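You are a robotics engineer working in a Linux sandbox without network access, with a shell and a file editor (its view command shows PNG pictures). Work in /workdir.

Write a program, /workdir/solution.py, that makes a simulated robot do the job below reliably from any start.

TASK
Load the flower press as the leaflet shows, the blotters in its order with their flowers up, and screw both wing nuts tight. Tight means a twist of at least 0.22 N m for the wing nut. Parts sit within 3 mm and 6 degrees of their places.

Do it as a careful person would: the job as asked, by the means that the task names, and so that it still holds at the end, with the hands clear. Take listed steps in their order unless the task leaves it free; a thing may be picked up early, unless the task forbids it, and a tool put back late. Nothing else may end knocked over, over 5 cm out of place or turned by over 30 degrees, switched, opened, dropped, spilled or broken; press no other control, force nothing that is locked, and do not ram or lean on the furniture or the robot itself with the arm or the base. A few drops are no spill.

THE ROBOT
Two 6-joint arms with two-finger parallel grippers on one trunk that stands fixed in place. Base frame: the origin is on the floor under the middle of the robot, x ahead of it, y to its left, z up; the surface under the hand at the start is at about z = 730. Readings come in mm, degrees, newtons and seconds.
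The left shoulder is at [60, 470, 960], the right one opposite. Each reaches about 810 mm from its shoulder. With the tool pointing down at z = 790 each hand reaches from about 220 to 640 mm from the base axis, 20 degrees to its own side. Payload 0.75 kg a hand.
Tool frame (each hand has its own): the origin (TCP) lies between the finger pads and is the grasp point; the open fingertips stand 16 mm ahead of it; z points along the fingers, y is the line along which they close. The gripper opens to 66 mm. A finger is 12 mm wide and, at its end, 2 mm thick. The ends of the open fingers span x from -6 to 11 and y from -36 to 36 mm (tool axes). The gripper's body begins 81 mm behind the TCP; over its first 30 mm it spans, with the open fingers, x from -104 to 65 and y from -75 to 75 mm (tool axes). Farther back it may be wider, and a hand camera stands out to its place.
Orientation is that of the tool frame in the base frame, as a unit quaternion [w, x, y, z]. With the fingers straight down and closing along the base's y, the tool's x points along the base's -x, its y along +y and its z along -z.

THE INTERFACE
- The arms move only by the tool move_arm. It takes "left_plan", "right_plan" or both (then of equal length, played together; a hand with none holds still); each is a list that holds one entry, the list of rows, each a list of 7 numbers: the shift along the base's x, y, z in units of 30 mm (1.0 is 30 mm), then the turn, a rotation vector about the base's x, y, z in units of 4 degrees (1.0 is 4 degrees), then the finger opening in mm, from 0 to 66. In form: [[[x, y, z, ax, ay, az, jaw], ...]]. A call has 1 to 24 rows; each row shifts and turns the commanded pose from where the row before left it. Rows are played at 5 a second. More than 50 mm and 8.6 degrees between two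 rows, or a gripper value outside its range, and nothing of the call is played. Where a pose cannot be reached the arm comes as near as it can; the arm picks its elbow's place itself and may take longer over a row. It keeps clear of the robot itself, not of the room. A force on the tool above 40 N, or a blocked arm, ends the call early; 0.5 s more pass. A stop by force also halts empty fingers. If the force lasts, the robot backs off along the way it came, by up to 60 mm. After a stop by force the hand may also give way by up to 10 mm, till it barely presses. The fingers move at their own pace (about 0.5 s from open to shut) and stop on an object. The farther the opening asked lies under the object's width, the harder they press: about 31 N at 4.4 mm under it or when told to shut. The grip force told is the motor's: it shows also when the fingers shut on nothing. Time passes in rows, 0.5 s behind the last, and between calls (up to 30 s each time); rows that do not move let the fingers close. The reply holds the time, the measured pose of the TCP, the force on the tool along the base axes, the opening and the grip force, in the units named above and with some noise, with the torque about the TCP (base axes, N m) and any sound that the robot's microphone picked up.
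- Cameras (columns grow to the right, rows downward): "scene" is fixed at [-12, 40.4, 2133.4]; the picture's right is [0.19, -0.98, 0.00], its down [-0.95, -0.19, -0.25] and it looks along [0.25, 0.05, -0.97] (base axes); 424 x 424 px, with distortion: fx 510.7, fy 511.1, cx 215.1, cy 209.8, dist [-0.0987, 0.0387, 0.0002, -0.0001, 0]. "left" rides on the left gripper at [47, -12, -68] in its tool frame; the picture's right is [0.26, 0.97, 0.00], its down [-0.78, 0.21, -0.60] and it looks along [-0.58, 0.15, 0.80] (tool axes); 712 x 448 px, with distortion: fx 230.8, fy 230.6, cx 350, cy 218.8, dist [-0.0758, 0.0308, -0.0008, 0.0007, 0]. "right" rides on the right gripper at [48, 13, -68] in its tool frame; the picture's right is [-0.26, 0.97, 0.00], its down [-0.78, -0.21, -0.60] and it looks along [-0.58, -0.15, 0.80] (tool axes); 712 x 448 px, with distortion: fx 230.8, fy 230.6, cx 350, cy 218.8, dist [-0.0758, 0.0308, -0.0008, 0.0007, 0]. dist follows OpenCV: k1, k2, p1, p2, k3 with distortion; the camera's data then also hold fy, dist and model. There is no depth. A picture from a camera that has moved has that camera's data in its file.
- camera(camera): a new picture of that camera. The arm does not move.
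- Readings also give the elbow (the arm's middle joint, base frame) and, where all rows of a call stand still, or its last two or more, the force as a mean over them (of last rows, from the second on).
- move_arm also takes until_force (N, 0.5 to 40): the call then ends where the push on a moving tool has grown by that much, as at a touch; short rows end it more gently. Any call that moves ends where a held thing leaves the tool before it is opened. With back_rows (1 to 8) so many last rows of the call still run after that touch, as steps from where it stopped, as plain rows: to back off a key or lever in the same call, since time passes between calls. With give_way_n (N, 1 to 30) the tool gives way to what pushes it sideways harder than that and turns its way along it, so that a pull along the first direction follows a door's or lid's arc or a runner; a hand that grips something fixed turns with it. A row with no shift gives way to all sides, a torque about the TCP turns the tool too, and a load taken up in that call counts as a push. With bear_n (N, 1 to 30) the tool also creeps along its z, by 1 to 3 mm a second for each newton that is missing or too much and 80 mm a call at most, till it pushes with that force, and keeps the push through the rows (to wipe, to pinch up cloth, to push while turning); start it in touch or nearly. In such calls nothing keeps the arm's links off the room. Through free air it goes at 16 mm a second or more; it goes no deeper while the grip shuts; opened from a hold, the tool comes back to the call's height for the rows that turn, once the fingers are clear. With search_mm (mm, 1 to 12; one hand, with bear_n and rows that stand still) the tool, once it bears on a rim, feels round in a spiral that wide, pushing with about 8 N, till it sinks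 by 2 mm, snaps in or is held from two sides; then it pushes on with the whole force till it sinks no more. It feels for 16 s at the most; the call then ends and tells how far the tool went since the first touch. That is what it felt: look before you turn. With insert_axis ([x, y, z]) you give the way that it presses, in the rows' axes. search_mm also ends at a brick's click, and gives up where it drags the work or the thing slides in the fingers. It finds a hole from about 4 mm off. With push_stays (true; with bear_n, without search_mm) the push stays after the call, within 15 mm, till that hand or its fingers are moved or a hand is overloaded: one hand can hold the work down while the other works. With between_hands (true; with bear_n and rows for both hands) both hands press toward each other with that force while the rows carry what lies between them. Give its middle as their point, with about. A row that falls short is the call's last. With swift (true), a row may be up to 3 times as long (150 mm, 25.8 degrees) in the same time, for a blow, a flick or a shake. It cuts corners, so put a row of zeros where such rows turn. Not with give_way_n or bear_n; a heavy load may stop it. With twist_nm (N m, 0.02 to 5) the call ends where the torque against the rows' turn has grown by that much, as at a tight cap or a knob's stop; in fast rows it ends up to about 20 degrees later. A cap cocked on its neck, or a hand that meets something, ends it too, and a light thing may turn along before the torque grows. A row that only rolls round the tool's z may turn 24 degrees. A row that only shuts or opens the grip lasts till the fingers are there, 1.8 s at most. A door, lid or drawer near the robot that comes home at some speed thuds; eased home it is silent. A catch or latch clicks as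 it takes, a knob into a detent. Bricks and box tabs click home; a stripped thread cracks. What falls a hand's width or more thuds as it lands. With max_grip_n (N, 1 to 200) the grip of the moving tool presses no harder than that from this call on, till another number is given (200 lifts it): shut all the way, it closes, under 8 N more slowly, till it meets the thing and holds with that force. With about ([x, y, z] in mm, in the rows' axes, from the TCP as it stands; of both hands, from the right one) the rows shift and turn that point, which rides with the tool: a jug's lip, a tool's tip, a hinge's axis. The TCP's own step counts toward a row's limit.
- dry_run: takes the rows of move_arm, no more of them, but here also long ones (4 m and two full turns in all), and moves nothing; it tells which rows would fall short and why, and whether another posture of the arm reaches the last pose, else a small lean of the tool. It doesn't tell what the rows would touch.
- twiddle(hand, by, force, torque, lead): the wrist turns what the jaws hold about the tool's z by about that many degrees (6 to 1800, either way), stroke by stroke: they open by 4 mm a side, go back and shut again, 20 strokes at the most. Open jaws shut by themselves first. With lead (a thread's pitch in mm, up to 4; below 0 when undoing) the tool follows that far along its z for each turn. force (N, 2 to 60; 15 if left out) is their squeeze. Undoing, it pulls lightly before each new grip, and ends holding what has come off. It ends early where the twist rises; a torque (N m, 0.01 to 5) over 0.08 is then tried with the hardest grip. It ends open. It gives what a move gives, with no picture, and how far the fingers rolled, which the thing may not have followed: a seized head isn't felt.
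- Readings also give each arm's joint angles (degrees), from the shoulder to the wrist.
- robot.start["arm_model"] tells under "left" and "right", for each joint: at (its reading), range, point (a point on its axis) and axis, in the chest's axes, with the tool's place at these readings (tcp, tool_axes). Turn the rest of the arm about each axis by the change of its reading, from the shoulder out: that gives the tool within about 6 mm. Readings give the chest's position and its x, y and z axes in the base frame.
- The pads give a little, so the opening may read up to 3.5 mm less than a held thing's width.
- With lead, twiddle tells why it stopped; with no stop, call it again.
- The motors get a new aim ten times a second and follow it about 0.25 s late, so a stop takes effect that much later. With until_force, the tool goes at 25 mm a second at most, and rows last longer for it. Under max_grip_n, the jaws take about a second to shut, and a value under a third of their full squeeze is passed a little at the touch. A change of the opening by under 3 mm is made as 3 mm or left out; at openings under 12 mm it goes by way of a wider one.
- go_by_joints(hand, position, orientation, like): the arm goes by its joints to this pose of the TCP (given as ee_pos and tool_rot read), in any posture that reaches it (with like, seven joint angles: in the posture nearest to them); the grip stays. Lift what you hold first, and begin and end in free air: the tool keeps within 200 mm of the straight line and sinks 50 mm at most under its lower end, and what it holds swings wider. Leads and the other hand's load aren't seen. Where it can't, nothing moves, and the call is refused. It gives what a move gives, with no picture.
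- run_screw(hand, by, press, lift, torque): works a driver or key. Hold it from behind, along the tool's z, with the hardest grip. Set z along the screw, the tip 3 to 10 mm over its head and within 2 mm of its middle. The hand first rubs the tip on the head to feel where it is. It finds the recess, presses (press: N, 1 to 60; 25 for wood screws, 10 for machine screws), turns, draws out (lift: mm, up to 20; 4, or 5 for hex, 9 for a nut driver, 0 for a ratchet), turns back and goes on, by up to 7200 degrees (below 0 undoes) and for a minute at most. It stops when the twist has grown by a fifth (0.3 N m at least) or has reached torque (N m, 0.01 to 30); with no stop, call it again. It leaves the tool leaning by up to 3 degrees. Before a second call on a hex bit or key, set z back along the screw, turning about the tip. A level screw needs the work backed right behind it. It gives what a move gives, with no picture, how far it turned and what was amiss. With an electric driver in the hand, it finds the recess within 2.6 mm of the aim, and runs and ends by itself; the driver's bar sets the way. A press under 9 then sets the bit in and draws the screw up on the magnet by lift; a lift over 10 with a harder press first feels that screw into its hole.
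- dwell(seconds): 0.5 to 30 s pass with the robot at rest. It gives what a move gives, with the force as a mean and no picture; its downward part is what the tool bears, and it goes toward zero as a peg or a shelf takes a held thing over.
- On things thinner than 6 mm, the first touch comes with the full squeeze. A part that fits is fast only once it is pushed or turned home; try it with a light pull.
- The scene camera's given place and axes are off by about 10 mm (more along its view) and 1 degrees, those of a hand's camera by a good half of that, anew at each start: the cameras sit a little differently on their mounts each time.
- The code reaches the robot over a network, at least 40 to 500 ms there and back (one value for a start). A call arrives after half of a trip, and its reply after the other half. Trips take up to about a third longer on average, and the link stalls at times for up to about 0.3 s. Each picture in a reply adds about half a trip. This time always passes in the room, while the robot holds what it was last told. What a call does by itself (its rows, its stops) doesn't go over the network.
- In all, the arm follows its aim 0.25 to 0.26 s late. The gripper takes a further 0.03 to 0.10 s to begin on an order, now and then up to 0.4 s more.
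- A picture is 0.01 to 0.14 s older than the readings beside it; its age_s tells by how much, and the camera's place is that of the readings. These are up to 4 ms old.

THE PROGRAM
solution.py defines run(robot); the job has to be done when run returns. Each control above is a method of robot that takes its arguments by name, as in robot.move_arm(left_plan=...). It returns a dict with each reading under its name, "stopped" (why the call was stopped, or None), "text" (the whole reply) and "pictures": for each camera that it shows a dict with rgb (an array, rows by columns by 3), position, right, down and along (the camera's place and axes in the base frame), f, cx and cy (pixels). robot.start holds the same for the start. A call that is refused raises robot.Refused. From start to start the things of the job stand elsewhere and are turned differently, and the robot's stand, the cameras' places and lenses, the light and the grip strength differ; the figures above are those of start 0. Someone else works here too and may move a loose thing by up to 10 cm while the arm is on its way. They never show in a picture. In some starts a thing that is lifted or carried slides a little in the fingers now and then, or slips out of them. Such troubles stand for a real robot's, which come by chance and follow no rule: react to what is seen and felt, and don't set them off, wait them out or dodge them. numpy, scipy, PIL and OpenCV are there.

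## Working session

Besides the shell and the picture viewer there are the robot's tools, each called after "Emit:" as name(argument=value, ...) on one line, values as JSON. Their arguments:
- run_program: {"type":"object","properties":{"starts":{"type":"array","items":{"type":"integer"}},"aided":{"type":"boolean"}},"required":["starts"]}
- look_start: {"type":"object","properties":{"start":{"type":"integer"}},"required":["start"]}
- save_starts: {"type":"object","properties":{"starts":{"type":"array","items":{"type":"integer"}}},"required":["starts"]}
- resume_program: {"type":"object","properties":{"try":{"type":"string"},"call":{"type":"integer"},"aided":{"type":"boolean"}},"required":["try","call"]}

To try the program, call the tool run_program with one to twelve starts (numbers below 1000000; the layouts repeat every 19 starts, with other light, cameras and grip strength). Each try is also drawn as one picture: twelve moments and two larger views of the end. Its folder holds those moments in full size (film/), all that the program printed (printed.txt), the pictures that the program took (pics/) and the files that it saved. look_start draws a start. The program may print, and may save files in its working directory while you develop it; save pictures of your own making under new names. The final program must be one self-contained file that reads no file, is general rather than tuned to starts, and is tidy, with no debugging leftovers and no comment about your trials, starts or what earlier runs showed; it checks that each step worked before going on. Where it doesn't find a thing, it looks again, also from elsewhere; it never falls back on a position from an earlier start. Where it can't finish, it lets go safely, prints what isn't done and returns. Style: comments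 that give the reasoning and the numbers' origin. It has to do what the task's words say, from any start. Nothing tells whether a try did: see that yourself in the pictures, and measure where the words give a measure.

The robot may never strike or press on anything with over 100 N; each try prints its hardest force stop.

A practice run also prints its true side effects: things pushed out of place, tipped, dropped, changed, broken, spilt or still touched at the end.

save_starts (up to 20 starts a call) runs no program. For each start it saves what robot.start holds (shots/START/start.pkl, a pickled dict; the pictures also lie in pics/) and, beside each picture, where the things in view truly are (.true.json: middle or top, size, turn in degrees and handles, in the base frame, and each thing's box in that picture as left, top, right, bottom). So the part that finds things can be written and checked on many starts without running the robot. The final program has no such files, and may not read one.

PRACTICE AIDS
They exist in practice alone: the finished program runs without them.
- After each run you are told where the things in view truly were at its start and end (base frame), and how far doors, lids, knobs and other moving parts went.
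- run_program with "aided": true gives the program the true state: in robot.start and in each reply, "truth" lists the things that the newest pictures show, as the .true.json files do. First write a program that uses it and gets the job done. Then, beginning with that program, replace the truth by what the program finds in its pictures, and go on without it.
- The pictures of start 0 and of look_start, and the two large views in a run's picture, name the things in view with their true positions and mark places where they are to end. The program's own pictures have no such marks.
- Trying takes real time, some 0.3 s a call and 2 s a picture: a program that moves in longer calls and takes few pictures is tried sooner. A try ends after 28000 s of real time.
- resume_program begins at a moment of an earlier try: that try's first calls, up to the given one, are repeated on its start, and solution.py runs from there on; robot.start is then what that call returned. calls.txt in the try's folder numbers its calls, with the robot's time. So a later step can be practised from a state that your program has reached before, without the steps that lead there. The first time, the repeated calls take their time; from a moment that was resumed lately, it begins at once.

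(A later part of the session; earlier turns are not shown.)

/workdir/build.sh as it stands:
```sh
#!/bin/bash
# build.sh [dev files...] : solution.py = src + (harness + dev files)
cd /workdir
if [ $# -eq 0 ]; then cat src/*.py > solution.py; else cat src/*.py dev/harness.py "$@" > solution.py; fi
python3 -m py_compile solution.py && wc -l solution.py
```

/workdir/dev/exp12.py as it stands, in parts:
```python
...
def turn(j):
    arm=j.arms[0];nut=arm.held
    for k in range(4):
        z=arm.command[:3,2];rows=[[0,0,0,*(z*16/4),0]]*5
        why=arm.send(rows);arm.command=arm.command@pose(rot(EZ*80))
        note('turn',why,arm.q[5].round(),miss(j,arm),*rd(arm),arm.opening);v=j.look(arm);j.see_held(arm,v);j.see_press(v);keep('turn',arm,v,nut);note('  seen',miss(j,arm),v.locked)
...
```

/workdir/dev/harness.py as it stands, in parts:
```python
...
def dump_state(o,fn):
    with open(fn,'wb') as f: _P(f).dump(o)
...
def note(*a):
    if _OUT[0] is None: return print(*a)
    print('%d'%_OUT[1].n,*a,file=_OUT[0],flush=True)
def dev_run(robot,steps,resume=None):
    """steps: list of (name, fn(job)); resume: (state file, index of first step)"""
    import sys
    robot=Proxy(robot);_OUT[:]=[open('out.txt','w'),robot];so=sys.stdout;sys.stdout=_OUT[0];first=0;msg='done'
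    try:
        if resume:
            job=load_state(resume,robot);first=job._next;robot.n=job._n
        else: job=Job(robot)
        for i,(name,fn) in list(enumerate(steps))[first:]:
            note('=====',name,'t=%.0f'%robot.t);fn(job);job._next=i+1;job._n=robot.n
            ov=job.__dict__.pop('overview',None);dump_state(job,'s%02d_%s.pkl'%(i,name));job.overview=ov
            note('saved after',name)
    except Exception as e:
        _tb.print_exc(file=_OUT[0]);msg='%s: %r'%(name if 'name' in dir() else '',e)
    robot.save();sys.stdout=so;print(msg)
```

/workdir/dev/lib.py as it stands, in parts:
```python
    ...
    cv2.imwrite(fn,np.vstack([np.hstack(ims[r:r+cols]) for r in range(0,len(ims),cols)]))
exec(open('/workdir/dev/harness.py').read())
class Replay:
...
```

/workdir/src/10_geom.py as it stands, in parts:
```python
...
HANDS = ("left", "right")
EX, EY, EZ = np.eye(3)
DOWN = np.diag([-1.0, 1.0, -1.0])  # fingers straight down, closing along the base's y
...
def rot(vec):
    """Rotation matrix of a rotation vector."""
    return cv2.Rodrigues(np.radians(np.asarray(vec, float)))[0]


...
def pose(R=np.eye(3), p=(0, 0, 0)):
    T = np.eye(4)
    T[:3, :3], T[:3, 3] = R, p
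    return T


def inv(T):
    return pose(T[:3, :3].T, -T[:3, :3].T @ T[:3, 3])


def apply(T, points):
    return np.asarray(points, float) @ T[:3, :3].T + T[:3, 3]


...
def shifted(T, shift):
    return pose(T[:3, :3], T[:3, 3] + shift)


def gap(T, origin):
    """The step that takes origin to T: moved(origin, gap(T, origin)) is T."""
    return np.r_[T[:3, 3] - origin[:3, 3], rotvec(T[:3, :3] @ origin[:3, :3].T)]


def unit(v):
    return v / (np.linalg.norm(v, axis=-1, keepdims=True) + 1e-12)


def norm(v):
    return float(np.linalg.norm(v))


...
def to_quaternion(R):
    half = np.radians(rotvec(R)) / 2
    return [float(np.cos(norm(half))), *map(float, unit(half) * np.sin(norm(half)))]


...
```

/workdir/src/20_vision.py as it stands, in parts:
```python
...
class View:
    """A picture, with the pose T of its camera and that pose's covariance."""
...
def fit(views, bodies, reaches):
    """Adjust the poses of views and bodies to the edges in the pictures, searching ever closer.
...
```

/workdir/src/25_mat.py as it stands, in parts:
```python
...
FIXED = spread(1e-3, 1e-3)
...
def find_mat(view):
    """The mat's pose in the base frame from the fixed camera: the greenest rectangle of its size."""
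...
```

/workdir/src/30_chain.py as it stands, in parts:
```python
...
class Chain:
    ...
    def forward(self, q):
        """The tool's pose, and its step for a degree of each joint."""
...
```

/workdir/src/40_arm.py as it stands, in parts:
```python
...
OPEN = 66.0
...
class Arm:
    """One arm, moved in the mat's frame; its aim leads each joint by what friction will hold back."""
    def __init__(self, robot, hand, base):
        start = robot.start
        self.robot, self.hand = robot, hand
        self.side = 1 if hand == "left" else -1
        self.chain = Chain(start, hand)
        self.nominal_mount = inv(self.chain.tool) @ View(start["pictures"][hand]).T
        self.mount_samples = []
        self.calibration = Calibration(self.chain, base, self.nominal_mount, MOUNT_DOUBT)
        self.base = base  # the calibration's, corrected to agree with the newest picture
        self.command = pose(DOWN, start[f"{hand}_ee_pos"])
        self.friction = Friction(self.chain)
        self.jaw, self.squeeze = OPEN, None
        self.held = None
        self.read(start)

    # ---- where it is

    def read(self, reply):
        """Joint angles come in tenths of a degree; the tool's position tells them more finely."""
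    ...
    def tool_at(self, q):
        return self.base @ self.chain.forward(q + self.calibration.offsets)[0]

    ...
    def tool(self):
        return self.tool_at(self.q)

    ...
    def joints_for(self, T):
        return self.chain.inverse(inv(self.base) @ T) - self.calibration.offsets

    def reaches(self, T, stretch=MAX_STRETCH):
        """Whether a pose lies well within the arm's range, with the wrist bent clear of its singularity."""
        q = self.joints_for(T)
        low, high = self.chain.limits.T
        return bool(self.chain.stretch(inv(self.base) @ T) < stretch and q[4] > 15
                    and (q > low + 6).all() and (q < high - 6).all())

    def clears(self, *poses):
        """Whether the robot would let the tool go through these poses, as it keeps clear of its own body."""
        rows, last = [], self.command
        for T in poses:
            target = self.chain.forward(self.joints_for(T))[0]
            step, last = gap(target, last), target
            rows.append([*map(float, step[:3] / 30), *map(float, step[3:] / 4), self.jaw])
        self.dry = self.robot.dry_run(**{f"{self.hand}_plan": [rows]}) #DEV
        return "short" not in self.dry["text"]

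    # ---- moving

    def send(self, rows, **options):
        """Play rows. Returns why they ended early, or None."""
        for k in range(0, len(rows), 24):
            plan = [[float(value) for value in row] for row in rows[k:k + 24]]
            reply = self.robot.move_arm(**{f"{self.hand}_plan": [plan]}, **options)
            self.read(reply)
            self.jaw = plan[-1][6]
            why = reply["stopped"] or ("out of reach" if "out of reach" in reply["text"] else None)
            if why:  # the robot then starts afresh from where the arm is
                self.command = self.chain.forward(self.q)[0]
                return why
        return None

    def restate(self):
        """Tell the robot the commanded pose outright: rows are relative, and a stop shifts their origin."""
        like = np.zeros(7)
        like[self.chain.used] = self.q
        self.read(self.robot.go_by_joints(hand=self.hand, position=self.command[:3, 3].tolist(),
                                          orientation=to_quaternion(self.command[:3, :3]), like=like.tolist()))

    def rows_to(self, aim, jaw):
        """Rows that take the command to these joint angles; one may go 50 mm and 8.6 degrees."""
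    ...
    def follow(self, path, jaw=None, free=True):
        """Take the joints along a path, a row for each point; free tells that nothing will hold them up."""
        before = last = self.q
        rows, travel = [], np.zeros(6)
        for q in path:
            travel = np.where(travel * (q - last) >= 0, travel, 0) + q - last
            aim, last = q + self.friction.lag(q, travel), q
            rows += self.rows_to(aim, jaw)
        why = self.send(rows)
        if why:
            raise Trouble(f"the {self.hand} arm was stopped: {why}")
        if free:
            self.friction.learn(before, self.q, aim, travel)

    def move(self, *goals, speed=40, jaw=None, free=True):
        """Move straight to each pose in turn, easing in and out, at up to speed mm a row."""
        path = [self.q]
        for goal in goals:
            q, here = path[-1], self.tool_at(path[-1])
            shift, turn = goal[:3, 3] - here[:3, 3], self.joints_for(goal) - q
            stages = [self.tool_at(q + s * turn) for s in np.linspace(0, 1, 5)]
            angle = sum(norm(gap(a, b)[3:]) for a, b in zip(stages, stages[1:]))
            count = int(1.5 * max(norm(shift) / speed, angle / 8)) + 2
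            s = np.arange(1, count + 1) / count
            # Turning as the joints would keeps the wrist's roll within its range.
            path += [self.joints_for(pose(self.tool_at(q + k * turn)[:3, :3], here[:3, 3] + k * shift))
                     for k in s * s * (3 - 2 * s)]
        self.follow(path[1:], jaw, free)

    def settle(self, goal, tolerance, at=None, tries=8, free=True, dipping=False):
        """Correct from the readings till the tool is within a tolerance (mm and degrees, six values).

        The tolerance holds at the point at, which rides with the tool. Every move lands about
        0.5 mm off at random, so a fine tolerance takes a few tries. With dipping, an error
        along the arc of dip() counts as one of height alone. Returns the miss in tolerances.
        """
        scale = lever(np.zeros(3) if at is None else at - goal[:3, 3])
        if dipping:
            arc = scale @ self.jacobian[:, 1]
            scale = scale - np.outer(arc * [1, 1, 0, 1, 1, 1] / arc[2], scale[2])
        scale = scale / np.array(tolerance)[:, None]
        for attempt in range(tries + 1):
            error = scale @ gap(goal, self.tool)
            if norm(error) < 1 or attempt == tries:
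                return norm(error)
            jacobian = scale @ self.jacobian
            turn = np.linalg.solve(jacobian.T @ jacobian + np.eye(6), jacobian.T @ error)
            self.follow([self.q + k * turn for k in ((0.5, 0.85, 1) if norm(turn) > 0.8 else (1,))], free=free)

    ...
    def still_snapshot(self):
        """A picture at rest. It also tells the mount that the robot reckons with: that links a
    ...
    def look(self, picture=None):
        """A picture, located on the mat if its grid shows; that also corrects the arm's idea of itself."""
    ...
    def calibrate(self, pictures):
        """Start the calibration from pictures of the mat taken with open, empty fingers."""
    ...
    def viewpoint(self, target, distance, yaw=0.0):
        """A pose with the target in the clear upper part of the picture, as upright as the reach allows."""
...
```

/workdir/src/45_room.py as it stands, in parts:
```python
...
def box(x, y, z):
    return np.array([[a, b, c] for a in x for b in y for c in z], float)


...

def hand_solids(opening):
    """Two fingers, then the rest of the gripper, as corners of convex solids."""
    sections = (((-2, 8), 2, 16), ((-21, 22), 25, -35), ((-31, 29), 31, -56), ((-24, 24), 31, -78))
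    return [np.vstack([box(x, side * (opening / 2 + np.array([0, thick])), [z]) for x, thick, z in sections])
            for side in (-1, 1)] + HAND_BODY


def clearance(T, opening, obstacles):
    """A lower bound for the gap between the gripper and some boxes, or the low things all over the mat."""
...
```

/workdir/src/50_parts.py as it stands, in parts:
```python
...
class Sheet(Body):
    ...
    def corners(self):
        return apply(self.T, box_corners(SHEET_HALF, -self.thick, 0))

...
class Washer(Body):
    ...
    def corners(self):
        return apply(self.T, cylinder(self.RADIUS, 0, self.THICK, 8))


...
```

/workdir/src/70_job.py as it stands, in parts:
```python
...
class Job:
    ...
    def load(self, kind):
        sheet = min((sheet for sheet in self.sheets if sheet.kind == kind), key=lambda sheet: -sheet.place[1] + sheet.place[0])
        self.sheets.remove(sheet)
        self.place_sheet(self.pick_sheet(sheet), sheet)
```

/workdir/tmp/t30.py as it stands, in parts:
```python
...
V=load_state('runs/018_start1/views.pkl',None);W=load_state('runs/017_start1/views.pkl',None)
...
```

```bash
cd /workdir && cp -r src tmp/src_old && python3 - <<'E'
import re
s=open('src/40_arm.py').read()
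# --- adrift flag, line(), swing(), clears with joint-interpolated rows
s=s.replace('''        self.held = None
        self.read(start)
''','''        self.held = None
        self.adrift = True  # whether the robot's commanded pose may differ from self.command
        self.read(start)
''')
a=s.index('    def clears(self, *poses):');b=s.index('    # ---- moving')
s=s[:a]+'''    def clears(self, *poses):
        """Whether the robot, which keeps clear of its own body, would let the tool go through these poses."""
        ends = [self.joints_for(T) for T in poses]
        rows, last = [], self.command
        for q in [*np.linspace(self.q, ends[0], 13)[1:], *ends[1:]]:
            target = self.chain.forward(q)[0]
            step, last = gap(target, last), target
            rows.append([*map(float, step[:3] / 30), *map(float, step[3:] / 4), self.jaw])
        self.dry = self.robot.dry_run(**{f"{self.hand}_plan": [rows]}) #DEV
        return "short" not in self.dry["text"]

'''+s[b:]
s=s.replace('''                self.command = self.chain.forward(self.q)[0]
                return why''','''                self.command, self.adrift = self.chain.forward(self.q)[0], True
                return why''')
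s=s.replace('''orientation=to_quaternion(self.command[:3, :3]), like=like.tolist()))
''','''orientation=to_quaternion(self.command[:3, :3]), like=like.tolist()))
        self.adrift = False
''')
s=s.replace('''        if free:
            self.friction.learn''','''        if free and not self.adrift:
            self.friction.learn''')
a=s.index('    def move(self, *goals');b=s.index('    def settle(')
s=s[:a]+'''    def eased(self, q, end, speed):
        """The shares of the way from q to end that rows reach, easing in and out, at up to speed mm a row."""
        stages = [self.tool_at(q + share * (end - q)) for share in np.linspace(0, 1, 5)]
        steps = [gap(a, b) for a, b in zip(stages, stages[1:])]
        count = int(1.5 * sum(max(norm(step[:3]) / speed, norm(step[3:]) / 8) for step in steps)) + 2
        s = np.arange(1, count + 1) / count
        return s * s * (3 - 2 * s)

    def line(self, q, goal, speed=40):
        """A path that takes the TCP straight to a pose. Turning as the joints would keeps the wrist in its range."""
        here, end = self.tool_at(q)[:3, 3], self.joints_for(goal)
        return [self.joints_for(pose(self.tool_at(q + k * (end - q))[:3, :3], here + k * (goal[:3, 3] - here)))
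                for k in self.eased(q, end, speed)]

    def swing(self, q, end, bow):
        """A path that turns the joints evenly, and so never leaves the reach; midway it bows up and in by bow mm."""
        middle = self.tool_at((q + end) / 2)
        inward = unit((self.shoulder - middle[:3, 3]) * [1, 1, 0])
        aside = self.joints_for(shifted(middle, bow * (EZ + 0.6 * inward))) - (q + end) / 2
        return [q + k * (end - q) + 4 * k * (1 - k) * aside for k in self.eased(q, end, 45)]

    def move(self, *goals, speed=40, jaw=None, free=True):
        """Move straight to each pose in turn."""
        path = [self.q]
        for goal in goals:
            path += self.line(path[-1], goal, speed)
        self.follow(path[1:], jaw, free)

'''+s[b:]
open('src/40_arm.py','w').write(s)
E
rm src/70_job.py
cat > src/60_bench.py <<'E'
# ---------------------------------------------------------------- getting about and looking round

SAFE_Z = 100.0  # hand and load pass over the bolts, the nuts on them and the robot's platform at this height


def refit(views, body, reaches, cov):
    """Fit a body to pictures whose poses stay as they are."""
    known, body.cov = [view.cov for view in views], cov
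    for view in views:
        view.cov = FIXED
    fit(views, [body], reaches)
    for view, view_cov in zip(views, known):
        view.cov = view_cov


def lowest(T, load=None):
    """The height of the lowest point of the gripper and its load."""
    points = np.vstack(hand_solids(OPEN))
    if load:
        points = np.vstack([points, apply(load.in_hand @ inv(load.T), load.corners())])
    return apply(T, points)[:, 2].min()


def aloft(T, load=None):
    """The pose above T from which the hand can travel."""
    return shifted(T, max(0, SAFE_Z - lowest(T, load)) * EZ)


class Bench:
    """The two arms, and what is known of the things before them."""

    def __init__(self, robot):
        self.robot = robot
        mat = find_mat(View(robot.start["pictures"]["scene"]))
        self.arms = [Arm(robot, hand, inv(mat)) for hand in HANDS]
        self.press = None
        self.loose = []

    def travel(self, arm, goal, jaw=None):
        """Go up, over everything on the mat, and straight down to a pose in free air."""
        start, end = aloft(arm.tool, arm.held), aloft(goal, arm.held)
        path = arm.line(arm.q, start) if start[2, 3] > arm.tool[2, 3] + 3 else [arm.q]
        if arm.adrift:
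            arm.follow(path)
            arm.restate()
            path = [arm.q]
        for bow in range(0, 121, 30):
            over = arm.swing(path[-1], arm.joints_for(end), bow)
            if all(lowest(T, arm.held) > SAFE_Z - 12 and clearance(T, OPEN, [LEAFLET_ZONE]) > 0
                   for T in map(arm.tool_at, over[1:-1:2])):
                break
        down = arm.line(over[-1], goal) if end[2, 3] > goal[2, 3] else []
        arm.follow(path[1:] + over + down, jaw)

    def park(self, arm):
        """Up and out to its own end of the mat, clear of the other arm."""
        goal = pose(rot(EZ * -90 * arm.side) @ DOWN, [-40, arm.side * 420, 210])
        if norm(gap(goal, arm.tool)[:3]) > 40:
            self.travel(arm, goal)

    def work_with(self, arm):
        for other in self.arms:
            if other is not arm:
                self.park(other)

    def survey_pictures(self, arm):
        """Pictures of this arm's half of the mat. The turned one also tells the wrist's errors apart."""
        pictures = []
        for x, y, distance, yaw in ((-110, 200, 330, 0), (80, 200, 300, 0), (0, 280, 260, -90)):
            self.travel(arm, arm.viewpoint(np.array([x, y * arm.side, 0.0]), distance, yaw * arm.side))
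            pictures.append(arm.still_snapshot())
        return pictures

    def begin(self):
        views = []
        for arm in sorted(self.arms, key=lambda arm: arm.side * arm.tool[1, 3]):  # the one nearer the middle first
            views += arm.calibrate(self.survey_pictures(arm) + [self.robot.start["pictures"][arm.hand]])
        return views
E
python3 - <<'E'
s=open('/workdir/src/45_room.py').read()
s=s.replace('''

def hand_solids''','''LEAFLET_ZONE = box((255, 500), (-700, 700), (-10, 300))  # the leaflet stands a hand's width behind the mat


def hand_solids''')
open('/workdir/src/45_room.py','w').write(s)
h=open('/workdir/dev/harness.py').read()
h=h.replace("else: job=Job(robot)","else: job=Bench(robot)")
open('/workdir/dev/harness.py','w').write(h)
E
cat > dev/exp16.py <<'E'
import copy
DATA={}
def sv(b):
    DATA['survey']=b.begin();DATA['arms']=copy.copy(b.arms)
    tr=b.robot.start['truth'];DATA['truth']=tr;dump_state(DATA,'data.pkl')
def leaf(b):
    DATA['leaf']=[]
    for arm,y in ((b.arms[0],130),(b.arms[1],-60)):
        b.work_with(arm)
        for lean in (58,):
            # camera on the low side, tool pointing forward and down
            R=rot(EY*-lean)@DOWN
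            T=pose(R,np.array([-20,y,280.])-R@arm.calibration.mount[:3,3])
            note(arm.hand,arm.reaches(T),arm.joints_for(T))
            if arm.reaches(T):
                b.travel(arm,T);DATA['leaf'].append(arm.look())
    dump_state(DATA,'data.pkl')
def nuts(b):
    tr=DATA['truth'];tr=tr['things'] if isinstance(tr,dict) else tr
    m=np.array([t for t in tr if 'craft' in t['name']][0]['centre'],float);m[2]=739
    DATA['nuts']=[]
    for t in tr:
        if t['name']!='wing nut': continue
        p=np.array(t['centre'])-m
        arm=min(b.arms,key=lambda a:norm(p-a.shoulder));b.work_with(arm);V=[]
        for d,yaw in ((165,0),(150,-70*arm.side)):
            T=arm.viewpoint(p,d,yaw)
            if T is None: continue
            T=aloft(T)
            if not arm.reaches(T): note('no',T[:3,3]);continue
            b.travel(arm,T);V.append(arm.look());note(T[:3,3],V[-1].locked)
        DATA['nuts'].append((t,p,V))
    dump_state(DATA,'data.pkl')
def run(robot):
    dev_run(robot,[('sv',sv),('leaf',leaf),('nuts',nuts)])
E
./build.sh dev/exp16.py; cat tmp/t30.py | head -30; grep -l "58" tmp/*.py
```

```text
1295 solution.py
exec(open('/workdir/dev/lib.py').read())
from scipy.optimize import least_squares
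V=load_state('runs/018_start1/views.pkl',None);W=load_state('runs/017_start1/views.pkl',None)
EDGE_TESTS['brass']=lambda a,b:(a[...,2]<0.48*a[...,1])&(b[...,2]/(b[...,1]+1)>a[...,2]/(a[...,1]+1)+0.15)&(b.max(-1)>45)
class N2(Body):
    def __init__(s,T,p):
        super().__init__(T,spread(4,5));s.set(p)
    def set(s,p):
        s.p=p;r,h,t=p[:3];wing=p[4:].reshape(-1,2)
        s.solids=[cylinder(r,0,h)]+[np.array([[f*t/2,sd*y,z] for y,z in wing for f in (-1,1)]) for sd in (-1,1)]
    def edges(s,eye): return silhouette('brass',s.solids,eye,1.0)
p0=np.r_[6.2,9.3,2.6,3,Nut.WING.ravel()]
groups=[]
def grp(items,inhand=False,fix=None):
    vs=[]
    for n,v,T,B in items:
        v.screens=[s for s in v.screens if False];v.cov=FIXED
        if inhand: v.T=inv(T)@v.T
        vs.append(v)
    n,v,T,B=items[-1]
    groups.append([vs,N2(inv(T)@B[0].T if inhand else B[0].T,p0),fix])
grp([V[i] for i in (0,1,2)],fix=spread([3,3,.5],[.3,.3,5]))
grp([V[i] for i in (5,6,7,8,11)],True,spread([2,1,3],[.7,6,1]))
grp([W[i] for i in (0,2,3,4)],fix=spread([3,3,1],[5,5,5]))
grp([W[i] for i in (6,7,8,9)],True,spread([3,3,3],[5,5,5]))
priors=[g[1].T.copy() for g in groups]
# start the in-hand pose without pitch
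g=groups[1];T=g[1].T;c=apply(T,[0,0,14]);R=np.c_[np.sign(T[0,0])*EX,np.sign(T[1,1])*EY,-EZ];g[1].T=pose(R,c-R@[0,0,14]);priors[1]=g[1].T.copy();g[2]=spread([2,1,3],[.7,.7,1])
p=p0.copy()
def sdist(b,v,px):
tmp/t20.py
```

Emit:
run_program(starts=[19,20,21,22,23,24,25,26,27,28], aided=true)

```text
start 19: the program ran to its end; ended at 77 s after 38 calls; force stops 0; side effects: none; picture: runs/026_start19/film.png
truly, at the start (base frame, mm): corrugated card middle [255.0, 360.0, 751.0], turned -90.0 degrees; white blotter middle [339.0, -200.0, 751.0], turned -90.0 degrees; corrugated card middle [421.0, 360.0, 751.0], turned -90.0 degrees; pink blotter middle [505.0, -200.0, 751.0], turned -90.0 degrees; corrugated card middle [256.0, -200.0, 751.0], turned -90.0 degrees; blue blotter middle [338.0, 360.0, 751.0], turned -90.0 degrees; corrugated card middle [504.0, 360.0, 751.0], turned -90.0 degrees; press top board middle [422.0, -200.0, 755.0], turned -90.0 degrees; washer middle [275.0, 195.0, 748.0], turned -90.0 degrees; washer middle [275.0, -35.0, 748.0], turned -90.0 degrees; wing nut middle [323.0, 68.0, 746.0], turned -44.0 degrees; wing nut middle [389.0, 223.0, 746.0], turned -169.0 degrees; press base middle [400.0, 80.0, 774.0], turned -90.0 degrees; green craft board middle [380.0, 80.0, 739.0], turned -90.0 degrees; flower press leaflet middle [685.0, -19.0, 863.0], turned -96.0 degrees
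truly, at the end (base frame, mm): corrugated card middle [255.0, 360.0, 751.0], turned -90.0 degrees; white blotter middle [339.0, -200.0, 751.0], turned -90.0 degrees; corrugated card middle [421.0, 360.0, 751.0], turned -90.0 degrees; pink blotter middle [505.0, -200.0, 751.0], turned -90.0 degrees; corrugated card middle [256.0, -200.0, 751.0], turned -90.0 degrees; blue blotter middle [338.0, 360.0, 751.0], turned -90.0 degrees; corrugated card middle [504.0, 360.0, 751.0], turned -90.0 degrees; press top board middle [422.0, -200.0, 755.0], turned -90.0 degrees; washer middle [275.0, 195.0, 748.0], turned -90.0 degrees; washer middle [275.0, -35.0, 748.0], turned -90.0 degrees; wing nut middle [323.0, 68.0, 746.0], turned -44.0 degrees; wing nut middle [389.0, 223.0, 746.0], turned -169.0 degrees; press base middle [400.0, 80.0, 774.0], turned -90.0 degrees; green craft board middle [380.0, 80.0, 739.0], turned -90.0 degrees; flower press leaflet middle [685.0, -19.0, 863.0], turned -96.0 degrees; teal painting shirt middle [472.0, -679.0, 762.0], its own corners (two of the hem, then the upper outer ends) [[551.0, -674.0, 731.0], [479.0, -683.0, 731.0], [423.0, -581.0, 731.0], [527.0, -756.0, 731.0]], the middle of its top edge [388.0, -657.0, 735.0], 20% lying open
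done

start 20: the program ran to its end; ended at 88 s after 37 calls; force stops 0; side effects: none; picture: runs/026_start20/film.png
truly, at the start (base frame, mm): corrugated card middle [256.0, 310.0, 751.0], turned -90.0 degrees; white blotter middle [339.0, -250.0, 751.0], turned -90.0 degrees; corrugated card middle [422.0, 310.0, 751.0], turned -90.0 degrees; pink blotter middle [504.0, -250.0, 751.0], turned -90.0 degrees; corrugated card middle [256.0, -250.0, 751.0], turned -90.0 degrees; blue blotter middle [339.0, 310.0, 751.0], turned -90.0 degrees; corrugated card middle [505.0, 310.0, 751.0], turned -90.0 degrees; press top board middle [422.0, -250.0, 755.0], turned -90.0 degrees; washer middle [275.0, 145.0, 748.0], turned -90.0 degrees; washer middle [275.0, -85.0, 748.0], turned -90.0 degrees; wing nut middle [229.0, 60.0, 746.0], turned 161.0 degrees; wing nut middle [472.0, 39.0, 746.0], turned 166.0 degrees; press base middle [400.0, 30.0, 774.0], turned -90.0 degrees; green craft board middle [380.0, 30.0, 739.0], turned -90.0 degrees
truly, at the end (base frame, mm): corrugated card middle [256.0, 310.0, 751.0], turned -90.0 degrees; white blotter middle [339.0, -250.0, 751.0], turned -90.0 degrees; corrugated card middle [422.0, 310.0, 751.0], turned -90.0 degrees; pink blotter middle [504.0, -250.0, 751.0], turned -90.0 degrees; corrugated card middle [256.0, -250.0, 751.0], turned -90.0 degrees; blue blotter middle [339.0, 310.0, 751.0], turned -90.0 degrees; corrugated card middle [505.0, 310.0, 751.0], turned -90.0 degrees; press top board middle [422.0, -250.0, 755.0], turned -90.0 degrees; washer middle [275.0, 145.0, 748.0], turned -90.0 degrees; washer middle [275.0, -85.0, 748.0], turned -90.0 degrees; wing nut middle [229.0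, 60.0, 746.0], turned 161.0 degrees; wing nut middle [472.0, 39.0, 746.0], turned 166.0 degrees; press base middle [400.0, 30.0, 774.0], turned -90.0 degrees; green craft board middle [380.0, 30.0, 739.0], turned -90.0 degrees; flower press leaflet middle [701.0, -51.0, 863.0], turned -94.0 degrees; teal painting shirt middle [472.0, -729.0, 762.0], its own corners (two of the hem, then the upper outer ends) [[551.0, -725.0, 731.0], [479.0, -733.0, 731.0], [423.0, -631.0, 731.0], [527.0, -806.0, 731.0]], the middle of its top edge [388.0, -707.0, 735.0], 20% lying open
done

start 21: the program ran to its end; ended at 79 s after 38 calls; force stops 0; side effects: none; picture: runs/026_start21/film.png
truly, at the start (base frame, mm): corrugated card middle [305.0, 310.0, 751.0], turned -90.0 degrees; white blotter middle [389.0, -250.0, 751.0], turned -90.0 degrees; corrugated card middle [471.0, 310.0, 751.0], turned -90.0 degrees; pink blotter middle [555.0, -250.0, 751.0], turned -90.0 degrees; corrugated card middle [306.0, -250.0, 751.0], turned -90.0 degrees; blue blotter middle [388.0, 310.0, 751.0], turned -90.0 degrees; corrugated card middle [554.0, 310.0, 751.0], turned -90.0 degrees; press top board middle [472.0, -250.0, 755.0], turned -90.0 degrees; washer middle [325.0, 145.0, 748.0], turned -90.0 degrees; washer middle [325.0, -85.0, 748.0], turned -90.0 degrees; wing nut middle [567.0, 19.0, 746.0], turned 57.0 degrees; wing nut middle [578.0, -62.0, 746.0], turned -165.0 degrees; press base middle [450.0, 30.0, 774.0], turned -90.0 degrees; green craft board middle [430.0, 30.0, 739.0], turned -90.0 degrees
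truly, at the end (base frame, mm): corrugated card middle [305.0, 310.0, 751.0], turned -90.0 degrees; white blotter middle [389.0, -250.0, 751.0], turned -90.0 degrees; corrugated card middle [471.0, 310.0, 751.0], turned -90.0 degrees; pink blotter middle [555.0, -250.0, 751.0], turned -90.0 degrees; corrugated card middle [306.0, -250.0, 751.0], turned -90.0 degrees; blue blotter middle [388.0, 310.0, 751.0], turned -90.0 degrees; corrugated card middle [554.0, 310.0, 751.0], turned -90.0 degrees; press top board middle [472.0, -250.0, 755.0], turned -90.0 degrees; washer middle [325.0, 145.0, 748.0], turned -90.0 degrees; washer middle [325.0, -85.0, 748.0], turned -90.0 degrees; wing nut middle [567.0, 19.0, 746.0], turned 57.0 degrees; wing nut middle [578.0, -62.0, 746.0], turned -165.0 degrees; press base middle [450.0, 30.0, 774.0], turned -90.0 degrees; flower press leaflet middle [755.0, 12.0, 863.0], turned -79.0 degrees; green craft board middle [430.0, 30.0, 739.0], turned -90.0 degrees
done

start 22: the program ran to its end; ended at 82 s after 38 calls; force stops 0; side effects: none; picture: runs/026_start22/film.png
truly, at the start (base frame, mm): corrugated card middle [306.0, 310.0, 751.0], turned -90.0 degrees; white blotter middle [389.0, -250.0, 751.0], turned -90.0 degrees; corrugated card middle [472.0, 310.0, 751.0], turned -90.0 degrees; pink blotter middle [555.0, -250.0, 751.0], turned -90.0 degrees; corrugated card middle [306.0, -250.0, 751.0], turned -90.0 degrees; blue blotter middle [389.0, 310.0, 751.0], turned -90.0 degrees; corrugated card middle [555.0, 310.0, 751.0], turned -90.0 degrees; press top board middle [472.0, -250.0, 755.0], turned -90.0 degrees; washer middle [325.0, 145.0, 748.0], turned -90.0 degrees; washer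 middle [325.0, -85.0, 748.0], turned -90.0 degrees; wing nut middle [561.0, 152.0, 746.0], turned 23.0 degrees; wing nut middle [466.0, -104.0, 746.0], turned -32.0 degrees; press base middle [450.0, 30.0, 774.0], turned -90.0 degrees; green craft board middle [430.0, 30.0, 739.0], turned -90.0 degrees; flower press leaflet middle [742.0, 53.0, 863.0], turned -97.0 degrees
truly, at the end (base frame, mm): corrugated card middle [306.0, 310.0, 751.0], turned -90.0 degrees; white blotter middle [389.0, -250.0, 751.0], turned -90.0 degrees; corrugated card middle [472.0, 310.0, 751.0], turned -90.0 degrees; pink blotter middle [555.0, -250.0, 751.0], turned -90.0 degrees; corrugated card middle [306.0, -250.0, 751.0], turned -90.0 degrees; blue blotter middle [389.0, 310.0, 751.0], turned -90.0 degrees; corrugated card middle [555.0, 310.0, 751.0], turned -90.0 degrees; press top board middle [472.0, -250.0, 755.0], turned -90.0 degrees; washer middle [325.0, -85.0, 748.0], turned -90.0 degrees; wing nut middle [561.0, 152.0, 746.0], turned 23.0 degrees; wing nut middle [466.0, -104.0, 746.0], turned -32.0 degrees; press base middle [450.0, 30.0, 774.0], turned -90.0 degrees; green craft board middle [430.0, 30.0, 739.0], turned -90.0 degrees; flower press leaflet middle [742.0, 53.0, 863.0], turned -97.0 degrees
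done

start 23: the program ran to its end; ended at 82 s after 37 calls; force stops 0; side effects: none; picture: runs/026_start23/film.png
truly, at the start (base frame, mm): corrugated card middle [305.0, 310.0, 751.0], turned -90.0 degrees; white blotter middle [389.0, -250.0, 751.0], turned -90.0 degrees; corrugated card middle [471.0, 310.0, 751.0], turned -90.0 degrees; pink blotter middle [555.0, -250.0, 751.0], turned -90.0 degrees; corrugated card middle [306.0, -250.0, 751.0], turned -90.0 degrees; blue blotter middle [388.0, 310.0, 751.0], turned -90.0 degrees; corrugated card middle [554.0, 310.0, 751.0], turned -90.0 degrees; press top board middle [472.0, -250.0, 755.0], turned -90.0 degrees; washer middle [325.0, 145.0, 748.0], turned -90.0 degrees; washer middle [325.0, -85.0, 748.0], turned -90.0 degrees; wing nut middle [430.0, -115.0, 746.0], turned -53.0 degrees; wing nut middle [542.0, 168.0, 746.0], turned 110.0 degrees; press base middle [450.0, 30.0, 774.0], turned -90.0 degrees; green craft board middle [430.0, 30.0, 739.0], turned -90.0 degrees
truly, at the end (base frame, mm): corrugated card middle [305.0, 310.0, 751.0], turned -90.0 degrees; white blotter middle [389.0, -250.0, 751.0], turned -90.0 degrees; corrugated card middle [471.0, 310.0, 751.0], turned -90.0 degrees; pink blotter middle [555.0, -250.0, 751.0], turned -90.0 degrees; corrugated card middle [306.0, -250.0, 751.0], turned -90.0 degrees; blue blotter middle [388.0, 310.0, 751.0], turned -90.0 degrees; corrugated card middle [554.0, 310.0, 751.0], turned -90.0 degrees; press top board middle [472.0, -250.0, 755.0], turned -90.0 degrees; washer middle [325.0, 145.0, 748.0], turned -90.0 degrees; washer middle [325.0, -85.0, 748.0], turned -90.0 degrees; wing nut middle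 [430.0, -115.0, 746.0], turned -53.0 degrees; wing nut middle [542.0, 168.0, 746.0], turned 110.0 degrees; press base middle [450.0, 30.0, 774.0], turned -90.0 degrees; green craft board middle [430.0, 30.0, 739.0], turned -90.0 degrees; flower press leaflet middle [760.0, 9.0, 863.0], turned -92.0 degrees; teal painting shirt middle [522.0, -729.0, 762.0], its own corners (two of the hem, then the upper outer ends) [[601.0, -724.0, 731.0], [529.0, -733.0, 731.0], [473.0, -631.0, 731.0], [577.0, -806.0, 731.0]], the middle of its top edge [438.0, -707.0, 735.0], 20% lying open
done

start 24: the program ran to its end; ended at 80 s after 36 calls; force stops 0; side effects: none; picture: runs/026_start24/film.png
truly, at the start (base frame, mm): corrugated card middle [305.0, 310.0, 751.0], turned -90.0 degrees; white blotter middle [389.0, -250.0, 751.0], turned -90.0 degrees; corrugated card middle [471.0, 310.0, 751.0], turned -90.0 degrees; pink blotter middle [555.0, -250.0, 751.0], turned -90.0 degrees; corrugated card middle [306.0, -250.0, 751.0], turned -90.0 degrees; blue blotter middle [388.0, 310.0, 751.0], turned -90.0 degrees; corrugated card middle [554.0, 310.0, 751.0], turned -90.0 degrees; press top board middle [472.0, -250.0, 755.0], turned -90.0 degrees; washer middle [325.0, 145.0, 748.0], turned -90.0 degrees; washer middle [325.0, -85.0, 748.0], turned -90.0 degrees; wing nut middle [563.0, -25.0, 746.0], turned -77.0 degrees; wing nut middle [592.0, -106.0, 746.0], turned 38.0 degrees; press base middle [450.0, 30.0, 774.0], turned -90.0 degrees; green craft board middle [430.0, 30.0, 739.0], turned -90.0 degrees
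truly, at the end (base frame, mm): corrugated card middle [305.0, 310.0, 751.0], turned -90.0 degrees; white blotter middle [389.0, -250.0, 751.0], turned -90.0 degrees; corrugated card middle [471.0, 310.0, 751.0], turned -90.0 degrees; pink blotter middle [555.0, -250.0, 751.0], turned -90.0 degrees; corrugated card middle [306.0, -250.0, 751.0], turned -90.0 degrees; blue blotter middle [388.0, 310.0, 751.0], turned -90.0 degrees; corrugated card middle [554.0, 310.0, 751.0], turned -90.0 degrees; press top board middle [472.0, -250.0, 755.0], turned -90.0 degrees; washer middle [325.0, 145.0, 748.0], turned -90.0 degrees; washer middle [325.0, -85.0, 748.0], turned -90.0 degrees; wing nut middle [563.0, -25.0, 746.0], turned -77.0 degrees; wing nut middle [592.0, -106.0, 746.0], turned 38.0 degrees; press base middle [450.0, 30.0, 774.0], turned -90.0 degrees; flower press leaflet middle [761.0, 51.0, 863.0], turned -80.0 degrees; green craft board middle [430.0, 30.0, 739.0], turned -90.0 degrees
done

start 25: the program ran to its end; ended at 72 s after 37 calls; force stops 0; side effects: none; picture: runs/026_start25/film.png
truly, at the start (base frame, mm): corrugated card middle [305.0, 310.0, 751.0], turned -90.0 degrees; white blotter middle [389.0, -250.0, 751.0], turned -90.0 degrees; corrugated card middle [471.0, 310.0, 751.0], turned -90.0 degrees; pink blotter middle [555.0, -250.0, 751.0], turned -90.0 degrees; corrugated card middle [306.0, -250.0, 751.0], turned -90.0 degrees; blue blotter middle [388.0, 310.0, 751.0], turned -90.0 degrees; corrugated card middle [554.0, 310.0, 751.0], turned -90.0 degrees; press top board middle [472.0, -250.0, 755.0], turned -90.0 degrees; washer middle [325.0, 145.0, 748.0], turned -90.0 degrees; washer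 middle [325.0, -85.0, 748.0], turned -90.0 degrees; wing nut middle [251.0, 331.0, 737.0], turned 103.0 degrees; wing nut middle [358.0, 10.0, 746.0], turned 137.0 degrees; press base middle [450.0, 30.0, 774.0], turned -90.0 degrees; green craft board middle [430.0, 30.0, 739.0], turned -90.0 degrees
truly, at the end (base frame, mm): corrugated card middle [305.0, 310.0, 751.0], turned -90.0 degrees; white blotter middle [389.0, -250.0, 751.0], turned -90.0 degrees; corrugated card middle [471.0, 310.0, 751.0], turned -90.0 degrees; pink blotter middle [555.0, -250.0, 751.0], turned -90.0 degrees; corrugated card middle [306.0, -250.0, 751.0], turned -90.0 degrees; blue blotter middle [388.0, 310.0, 751.0], turned -90.0 degrees; corrugated card middle [554.0, 310.0, 751.0], turned -90.0 degrees; press top board middle [472.0, -250.0, 755.0], turned -90.0 degrees; washer middle [325.0, 145.0, 748.0], turned -90.0 degrees; washer middle [325.0, -85.0, 748.0], turned -90.0 degrees; wing nut middle [251.0, 331.0, 737.0], turned 103.0 degrees; wing nut middle [358.0, 10.0, 746.0], turned 137.0 degrees; press base middle [450.0, 30.0, 774.0], turned -90.0 degrees; green craft board middle [430.0, 30.0, 739.0], turned -90.0 degrees; flower press leaflet middle [768.0, 34.0, 863.0], turned -74.0 degrees; teal painting shirt middle [522.0, -729.0, 762.0], its own corners (two of the hem, then the upper outer ends) [[601.0, -724.0, 731.0], [529.0, -733.0, 731.0], [473.0, -631.0, 731.0], [577.0, -806.0, 731.0]], the middle of its top edge [438.0, -707.0, 735.0], 20% lying open
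done

start 26: the program ran to its end; ended at 80 s after 37 calls; force stops 0; side effects: none; picture: runs/026_start26/film.png
truly, at the start (base frame, mm): corrugated card middle [306.0, 310.0, 751.0], turned -90.0 degrees; white blotter middle [389.0, -250.0, 751.0], turned -90.0 degrees; corrugated card middle [472.0, 310.0, 751.0], turned -90.0 degrees; pink blotter middle [555.0, -250.0, 751.0], turned -90.0 degrees; corrugated card middle [306.0, -250.0, 751.0], turned -90.0 degrees; blue blotter middle [389.0, 310.0, 751.0], turned -90.0 degrees; corrugated card middle [555.0, 310.0, 751.0], turned -90.0 degrees; press top board middle [472.0, -250.0, 755.0], turned -90.0 degrees; washer middle [325.0, 145.0, 748.0], turned -90.0 degrees; washer middle [325.0, -85.0, 748.0], turned -90.0 degrees; wing nut middle [256.0, 14.0, 738.0], turned 119.0 degrees; wing nut middle [385.0, 188.0, 746.0], turned 66.0 degrees; press base middle [450.0, 30.0, 774.0], turned -90.0 degrees; green craft board middle [430.0, 30.0, 739.0], turned -90.0 degrees
truly, at the end (base frame, mm): corrugated card middle [306.0, 310.0, 751.0], turned -90.0 degrees; white blotter middle [389.0, -250.0, 751.0], turned -90.0 degrees; corrugated card middle [472.0, 310.0, 751.0], turned -90.0 degrees; pink blotter middle [555.0, -250.0, 751.0], turned -90.0 degrees; corrugated card middle [306.0, -250.0, 751.0], turned -90.0 degrees; blue blotter middle [389.0, 310.0, 751.0], turned -90.0 degrees; corrugated card middle [555.0, 310.0, 751.0], turned -90.0 degrees; press top board middle [472.0, -250.0, 755.0], turned -90.0 degrees; washer middle [325.0, 145.0, 748.0], turned -90.0 degrees; washer middle [325.0, -85.0, 748.0], turned -90.0 degrees; wing nut middle [256.0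, 14.0, 738.0], turned 119.0 degrees; wing nut middle [385.0, 188.0, 746.0], turned 66.0 degrees; press base middle [450.0, 30.0, 774.0], turned -90.0 degrees; green craft board middle [430.0, 30.0, 739.0], turned -90.0 degrees; flower press leaflet middle [771.0, 34.0, 863.0], turned -84.0 degrees; teal painting shirt middle [522.0, -729.0, 762.0], its own corners (two of the hem, then the upper outer ends) [[601.0, -725.0, 731.0], [529.0, -733.0, 731.0], [473.0, -631.0, 731.0], [577.0, -806.0, 731.0]], the middle of its top edge [438.0, -707.0, 735.0], 20% lying open
done

start 27: the program ran to its end; ended at 78 s after 38 calls; force stops 0; side effects: none; picture: runs/026_start27/film.png
truly, at the start (base frame, mm): corrugated card middle [306.0, 310.0, 751.0], turned -90.0 degrees; white blotter middle [389.0, -250.0, 751.0], turned -90.0 degrees; corrugated card middle [472.0, 310.0, 751.0], turned -90.0 degrees; pink blotter middle [554.0, -250.0, 751.0], turned -90.0 degrees; corrugated card middle [306.0, -250.0, 751.0], turned -90.0 degrees; blue blotter middle [389.0, 310.0, 751.0], turned -90.0 degrees; corrugated card middle [555.0, 310.0, 751.0], turned -90.0 degrees; press top board middle [472.0, -250.0, 755.0], turned -90.0 degrees; washer middle [325.0, 145.0, 748.0], turned -90.0 degrees; washer middle [325.0, -85.0, 748.0], turned -90.0 degrees; wing nut middle [287.0, 60.0, 746.0], turned 142.0 degrees; wing nut middle [538.0, -7.0, 746.0], turned -18.0 degrees; press base middle [450.0, 30.0, 774.0], turned -90.0 degrees; green craft board middle [430.0, 30.0, 739.0], turned -90.0 degrees
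truly, at the end (base frame, mm): corrugated card middle [306.0, 310.0, 751.0], turned -90.0 degrees; white blotter middle [389.0, -250.0, 751.0], turned -90.0 degrees; corrugated card middle [472.0, 310.0, 751.0], turned -90.0 degrees; pink blotter middle [554.0, -250.0, 751.0], turned -90.0 degrees; corrugated card middle [306.0, -250.0, 751.0], turned -90.0 degrees; blue blotter middle [389.0, 310.0, 751.0], turned -90.0 degrees; corrugated card middle [555.0, 310.0, 751.0], turned -90.0 degrees; press top board middle [472.0, -250.0, 755.0], turned -90.0 degrees; washer middle [325.0, 145.0, 748.0], turned -90.0 degrees; washer middle [325.0, -85.0, 748.0], turned -90.0 degrees; wing nut middle [287.0, 60.0, 746.0], turned 142.0 degrees; wing nut middle [538.0, -7.0, 746.0], turned -18.0 degrees; press base middle [450.0, 30.0, 774.0], turned -90.0 degrees; green craft board middle [430.0, 30.0, 739.0], turned -90.0 degrees; flower press leaflet middle [750.0, -16.0, 863.0], turned -80.0 degrees
done

start 28: the program ran to its end; ended at 81 s after 37 calls; force stops 0; side effects: none; picture: runs/026_start28/film.png
truly, at the start (base frame, mm): corrugated card middle [306.0, 310.0, 751.0], turned -90.0 degrees; white blotter middle [389.0, -250.0, 751.0], turned -90.0 degrees; corrugated card middle [472.0, 310.0, 751.0], turned -90.0 degrees; pink blotter middle [555.0, -250.0, 751.0], turned -90.0 degrees; corrugated card middle [306.0, -250.0, 751.0], turned -90.0 degrees; blue blotter middle [389.0, 310.0, 751.0], turned -90.0 degrees; corrugated card middle [555.0, 310.0, 751.0], turned -90.0 degrees; press top board middle [472.0, -250.0, 755.0], turned -90.0 degrees; washer middle [325.0, 145.0, 748.0], turned -90.0 degrees; washer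 middle [325.0, -85.0, 748.0], turned -90.0 degrees; wing nut middle [470.0, -129.0, 746.0], turned 147.0 degrees; wing nut middle [472.0, 193.0, 746.0], turned 8.0 degrees; press base middle [450.0, 30.0, 774.0], turned -90.0 degrees; green craft board middle [430.0, 30.0, 739.0], turned -90.0 degrees
truly, at the end (base frame, mm): corrugated card middle [306.0, 310.0, 751.0], turned -90.0 degrees; white blotter middle [389.0, -250.0, 751.0], turned -90.0 degrees; corrugated card middle [472.0, 310.0, 751.0], turned -90.0 degrees; pink blotter middle [555.0, -250.0, 751.0], turned -90.0 degrees; corrugated card middle [306.0, -250.0, 751.0], turned -90.0 degrees; blue blotter middle [389.0, 310.0, 751.0], turned -90.0 degrees; corrugated card middle [555.0, 310.0, 751.0], turned -90.0 degrees; press top board middle [472.0, -250.0, 755.0], turned -90.0 degrees; washer middle [325.0, 145.0, 748.0], turned -90.0 degrees; washer middle [325.0, -85.0, 748.0], turned -90.0 degrees; wing nut middle [470.0, -129.0, 746.0], turned 147.0 degrees; wing nut middle [472.0, 193.0, 746.0], turned 8.0 degrees; press base middle [450.0, 30.0, 774.0], turned -90.0 degrees; green craft board middle [430.0, 30.0, 739.0], turned -90.0 degrees; flower press leaflet middle [764.0, 43.0, 863.0], turned -101.0 degrees; teal painting shirt middle [522.0, -729.0, 762.0], its own corners (two of the hem, then the upper outer ends) [[601.0, -725.0, 731.0], [529.0, -733.0, 731.0], [473.0, -631.0, 731.0], [577.0, -806.0, 731.0]], the middle of its top edge [438.0, -707.0, 735.0], 20% lying open
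done
```

```bash
cd /workdir; ls runs | tail -11; cat runs/026_start19/out.txt
```

```text
025_start1
026_start19
026_start20
026_start21
026_start22
026_start23
026_start24
026_start25
026_start26
026_start27
026_start28
0 ===== sv t=0
22 saved after sv
22 ===== leaf t=32
23 left True [ 46.87  -0.41 114.92 -63.64  44.55  94.48]
27 right True [ 64.07  36.01  61.7  -55.98  66.14  83.02]
29 saved after leaf
29 ===== nuts t=54
32 [-40.17  -4.99 116.  ] True
34 [-43.84 -28.29 116.  ] True
36 [ 25.79 149.7  116.  ] True
38 [ 22.12 126.53 116.  ] True
38 saved after nuts
```

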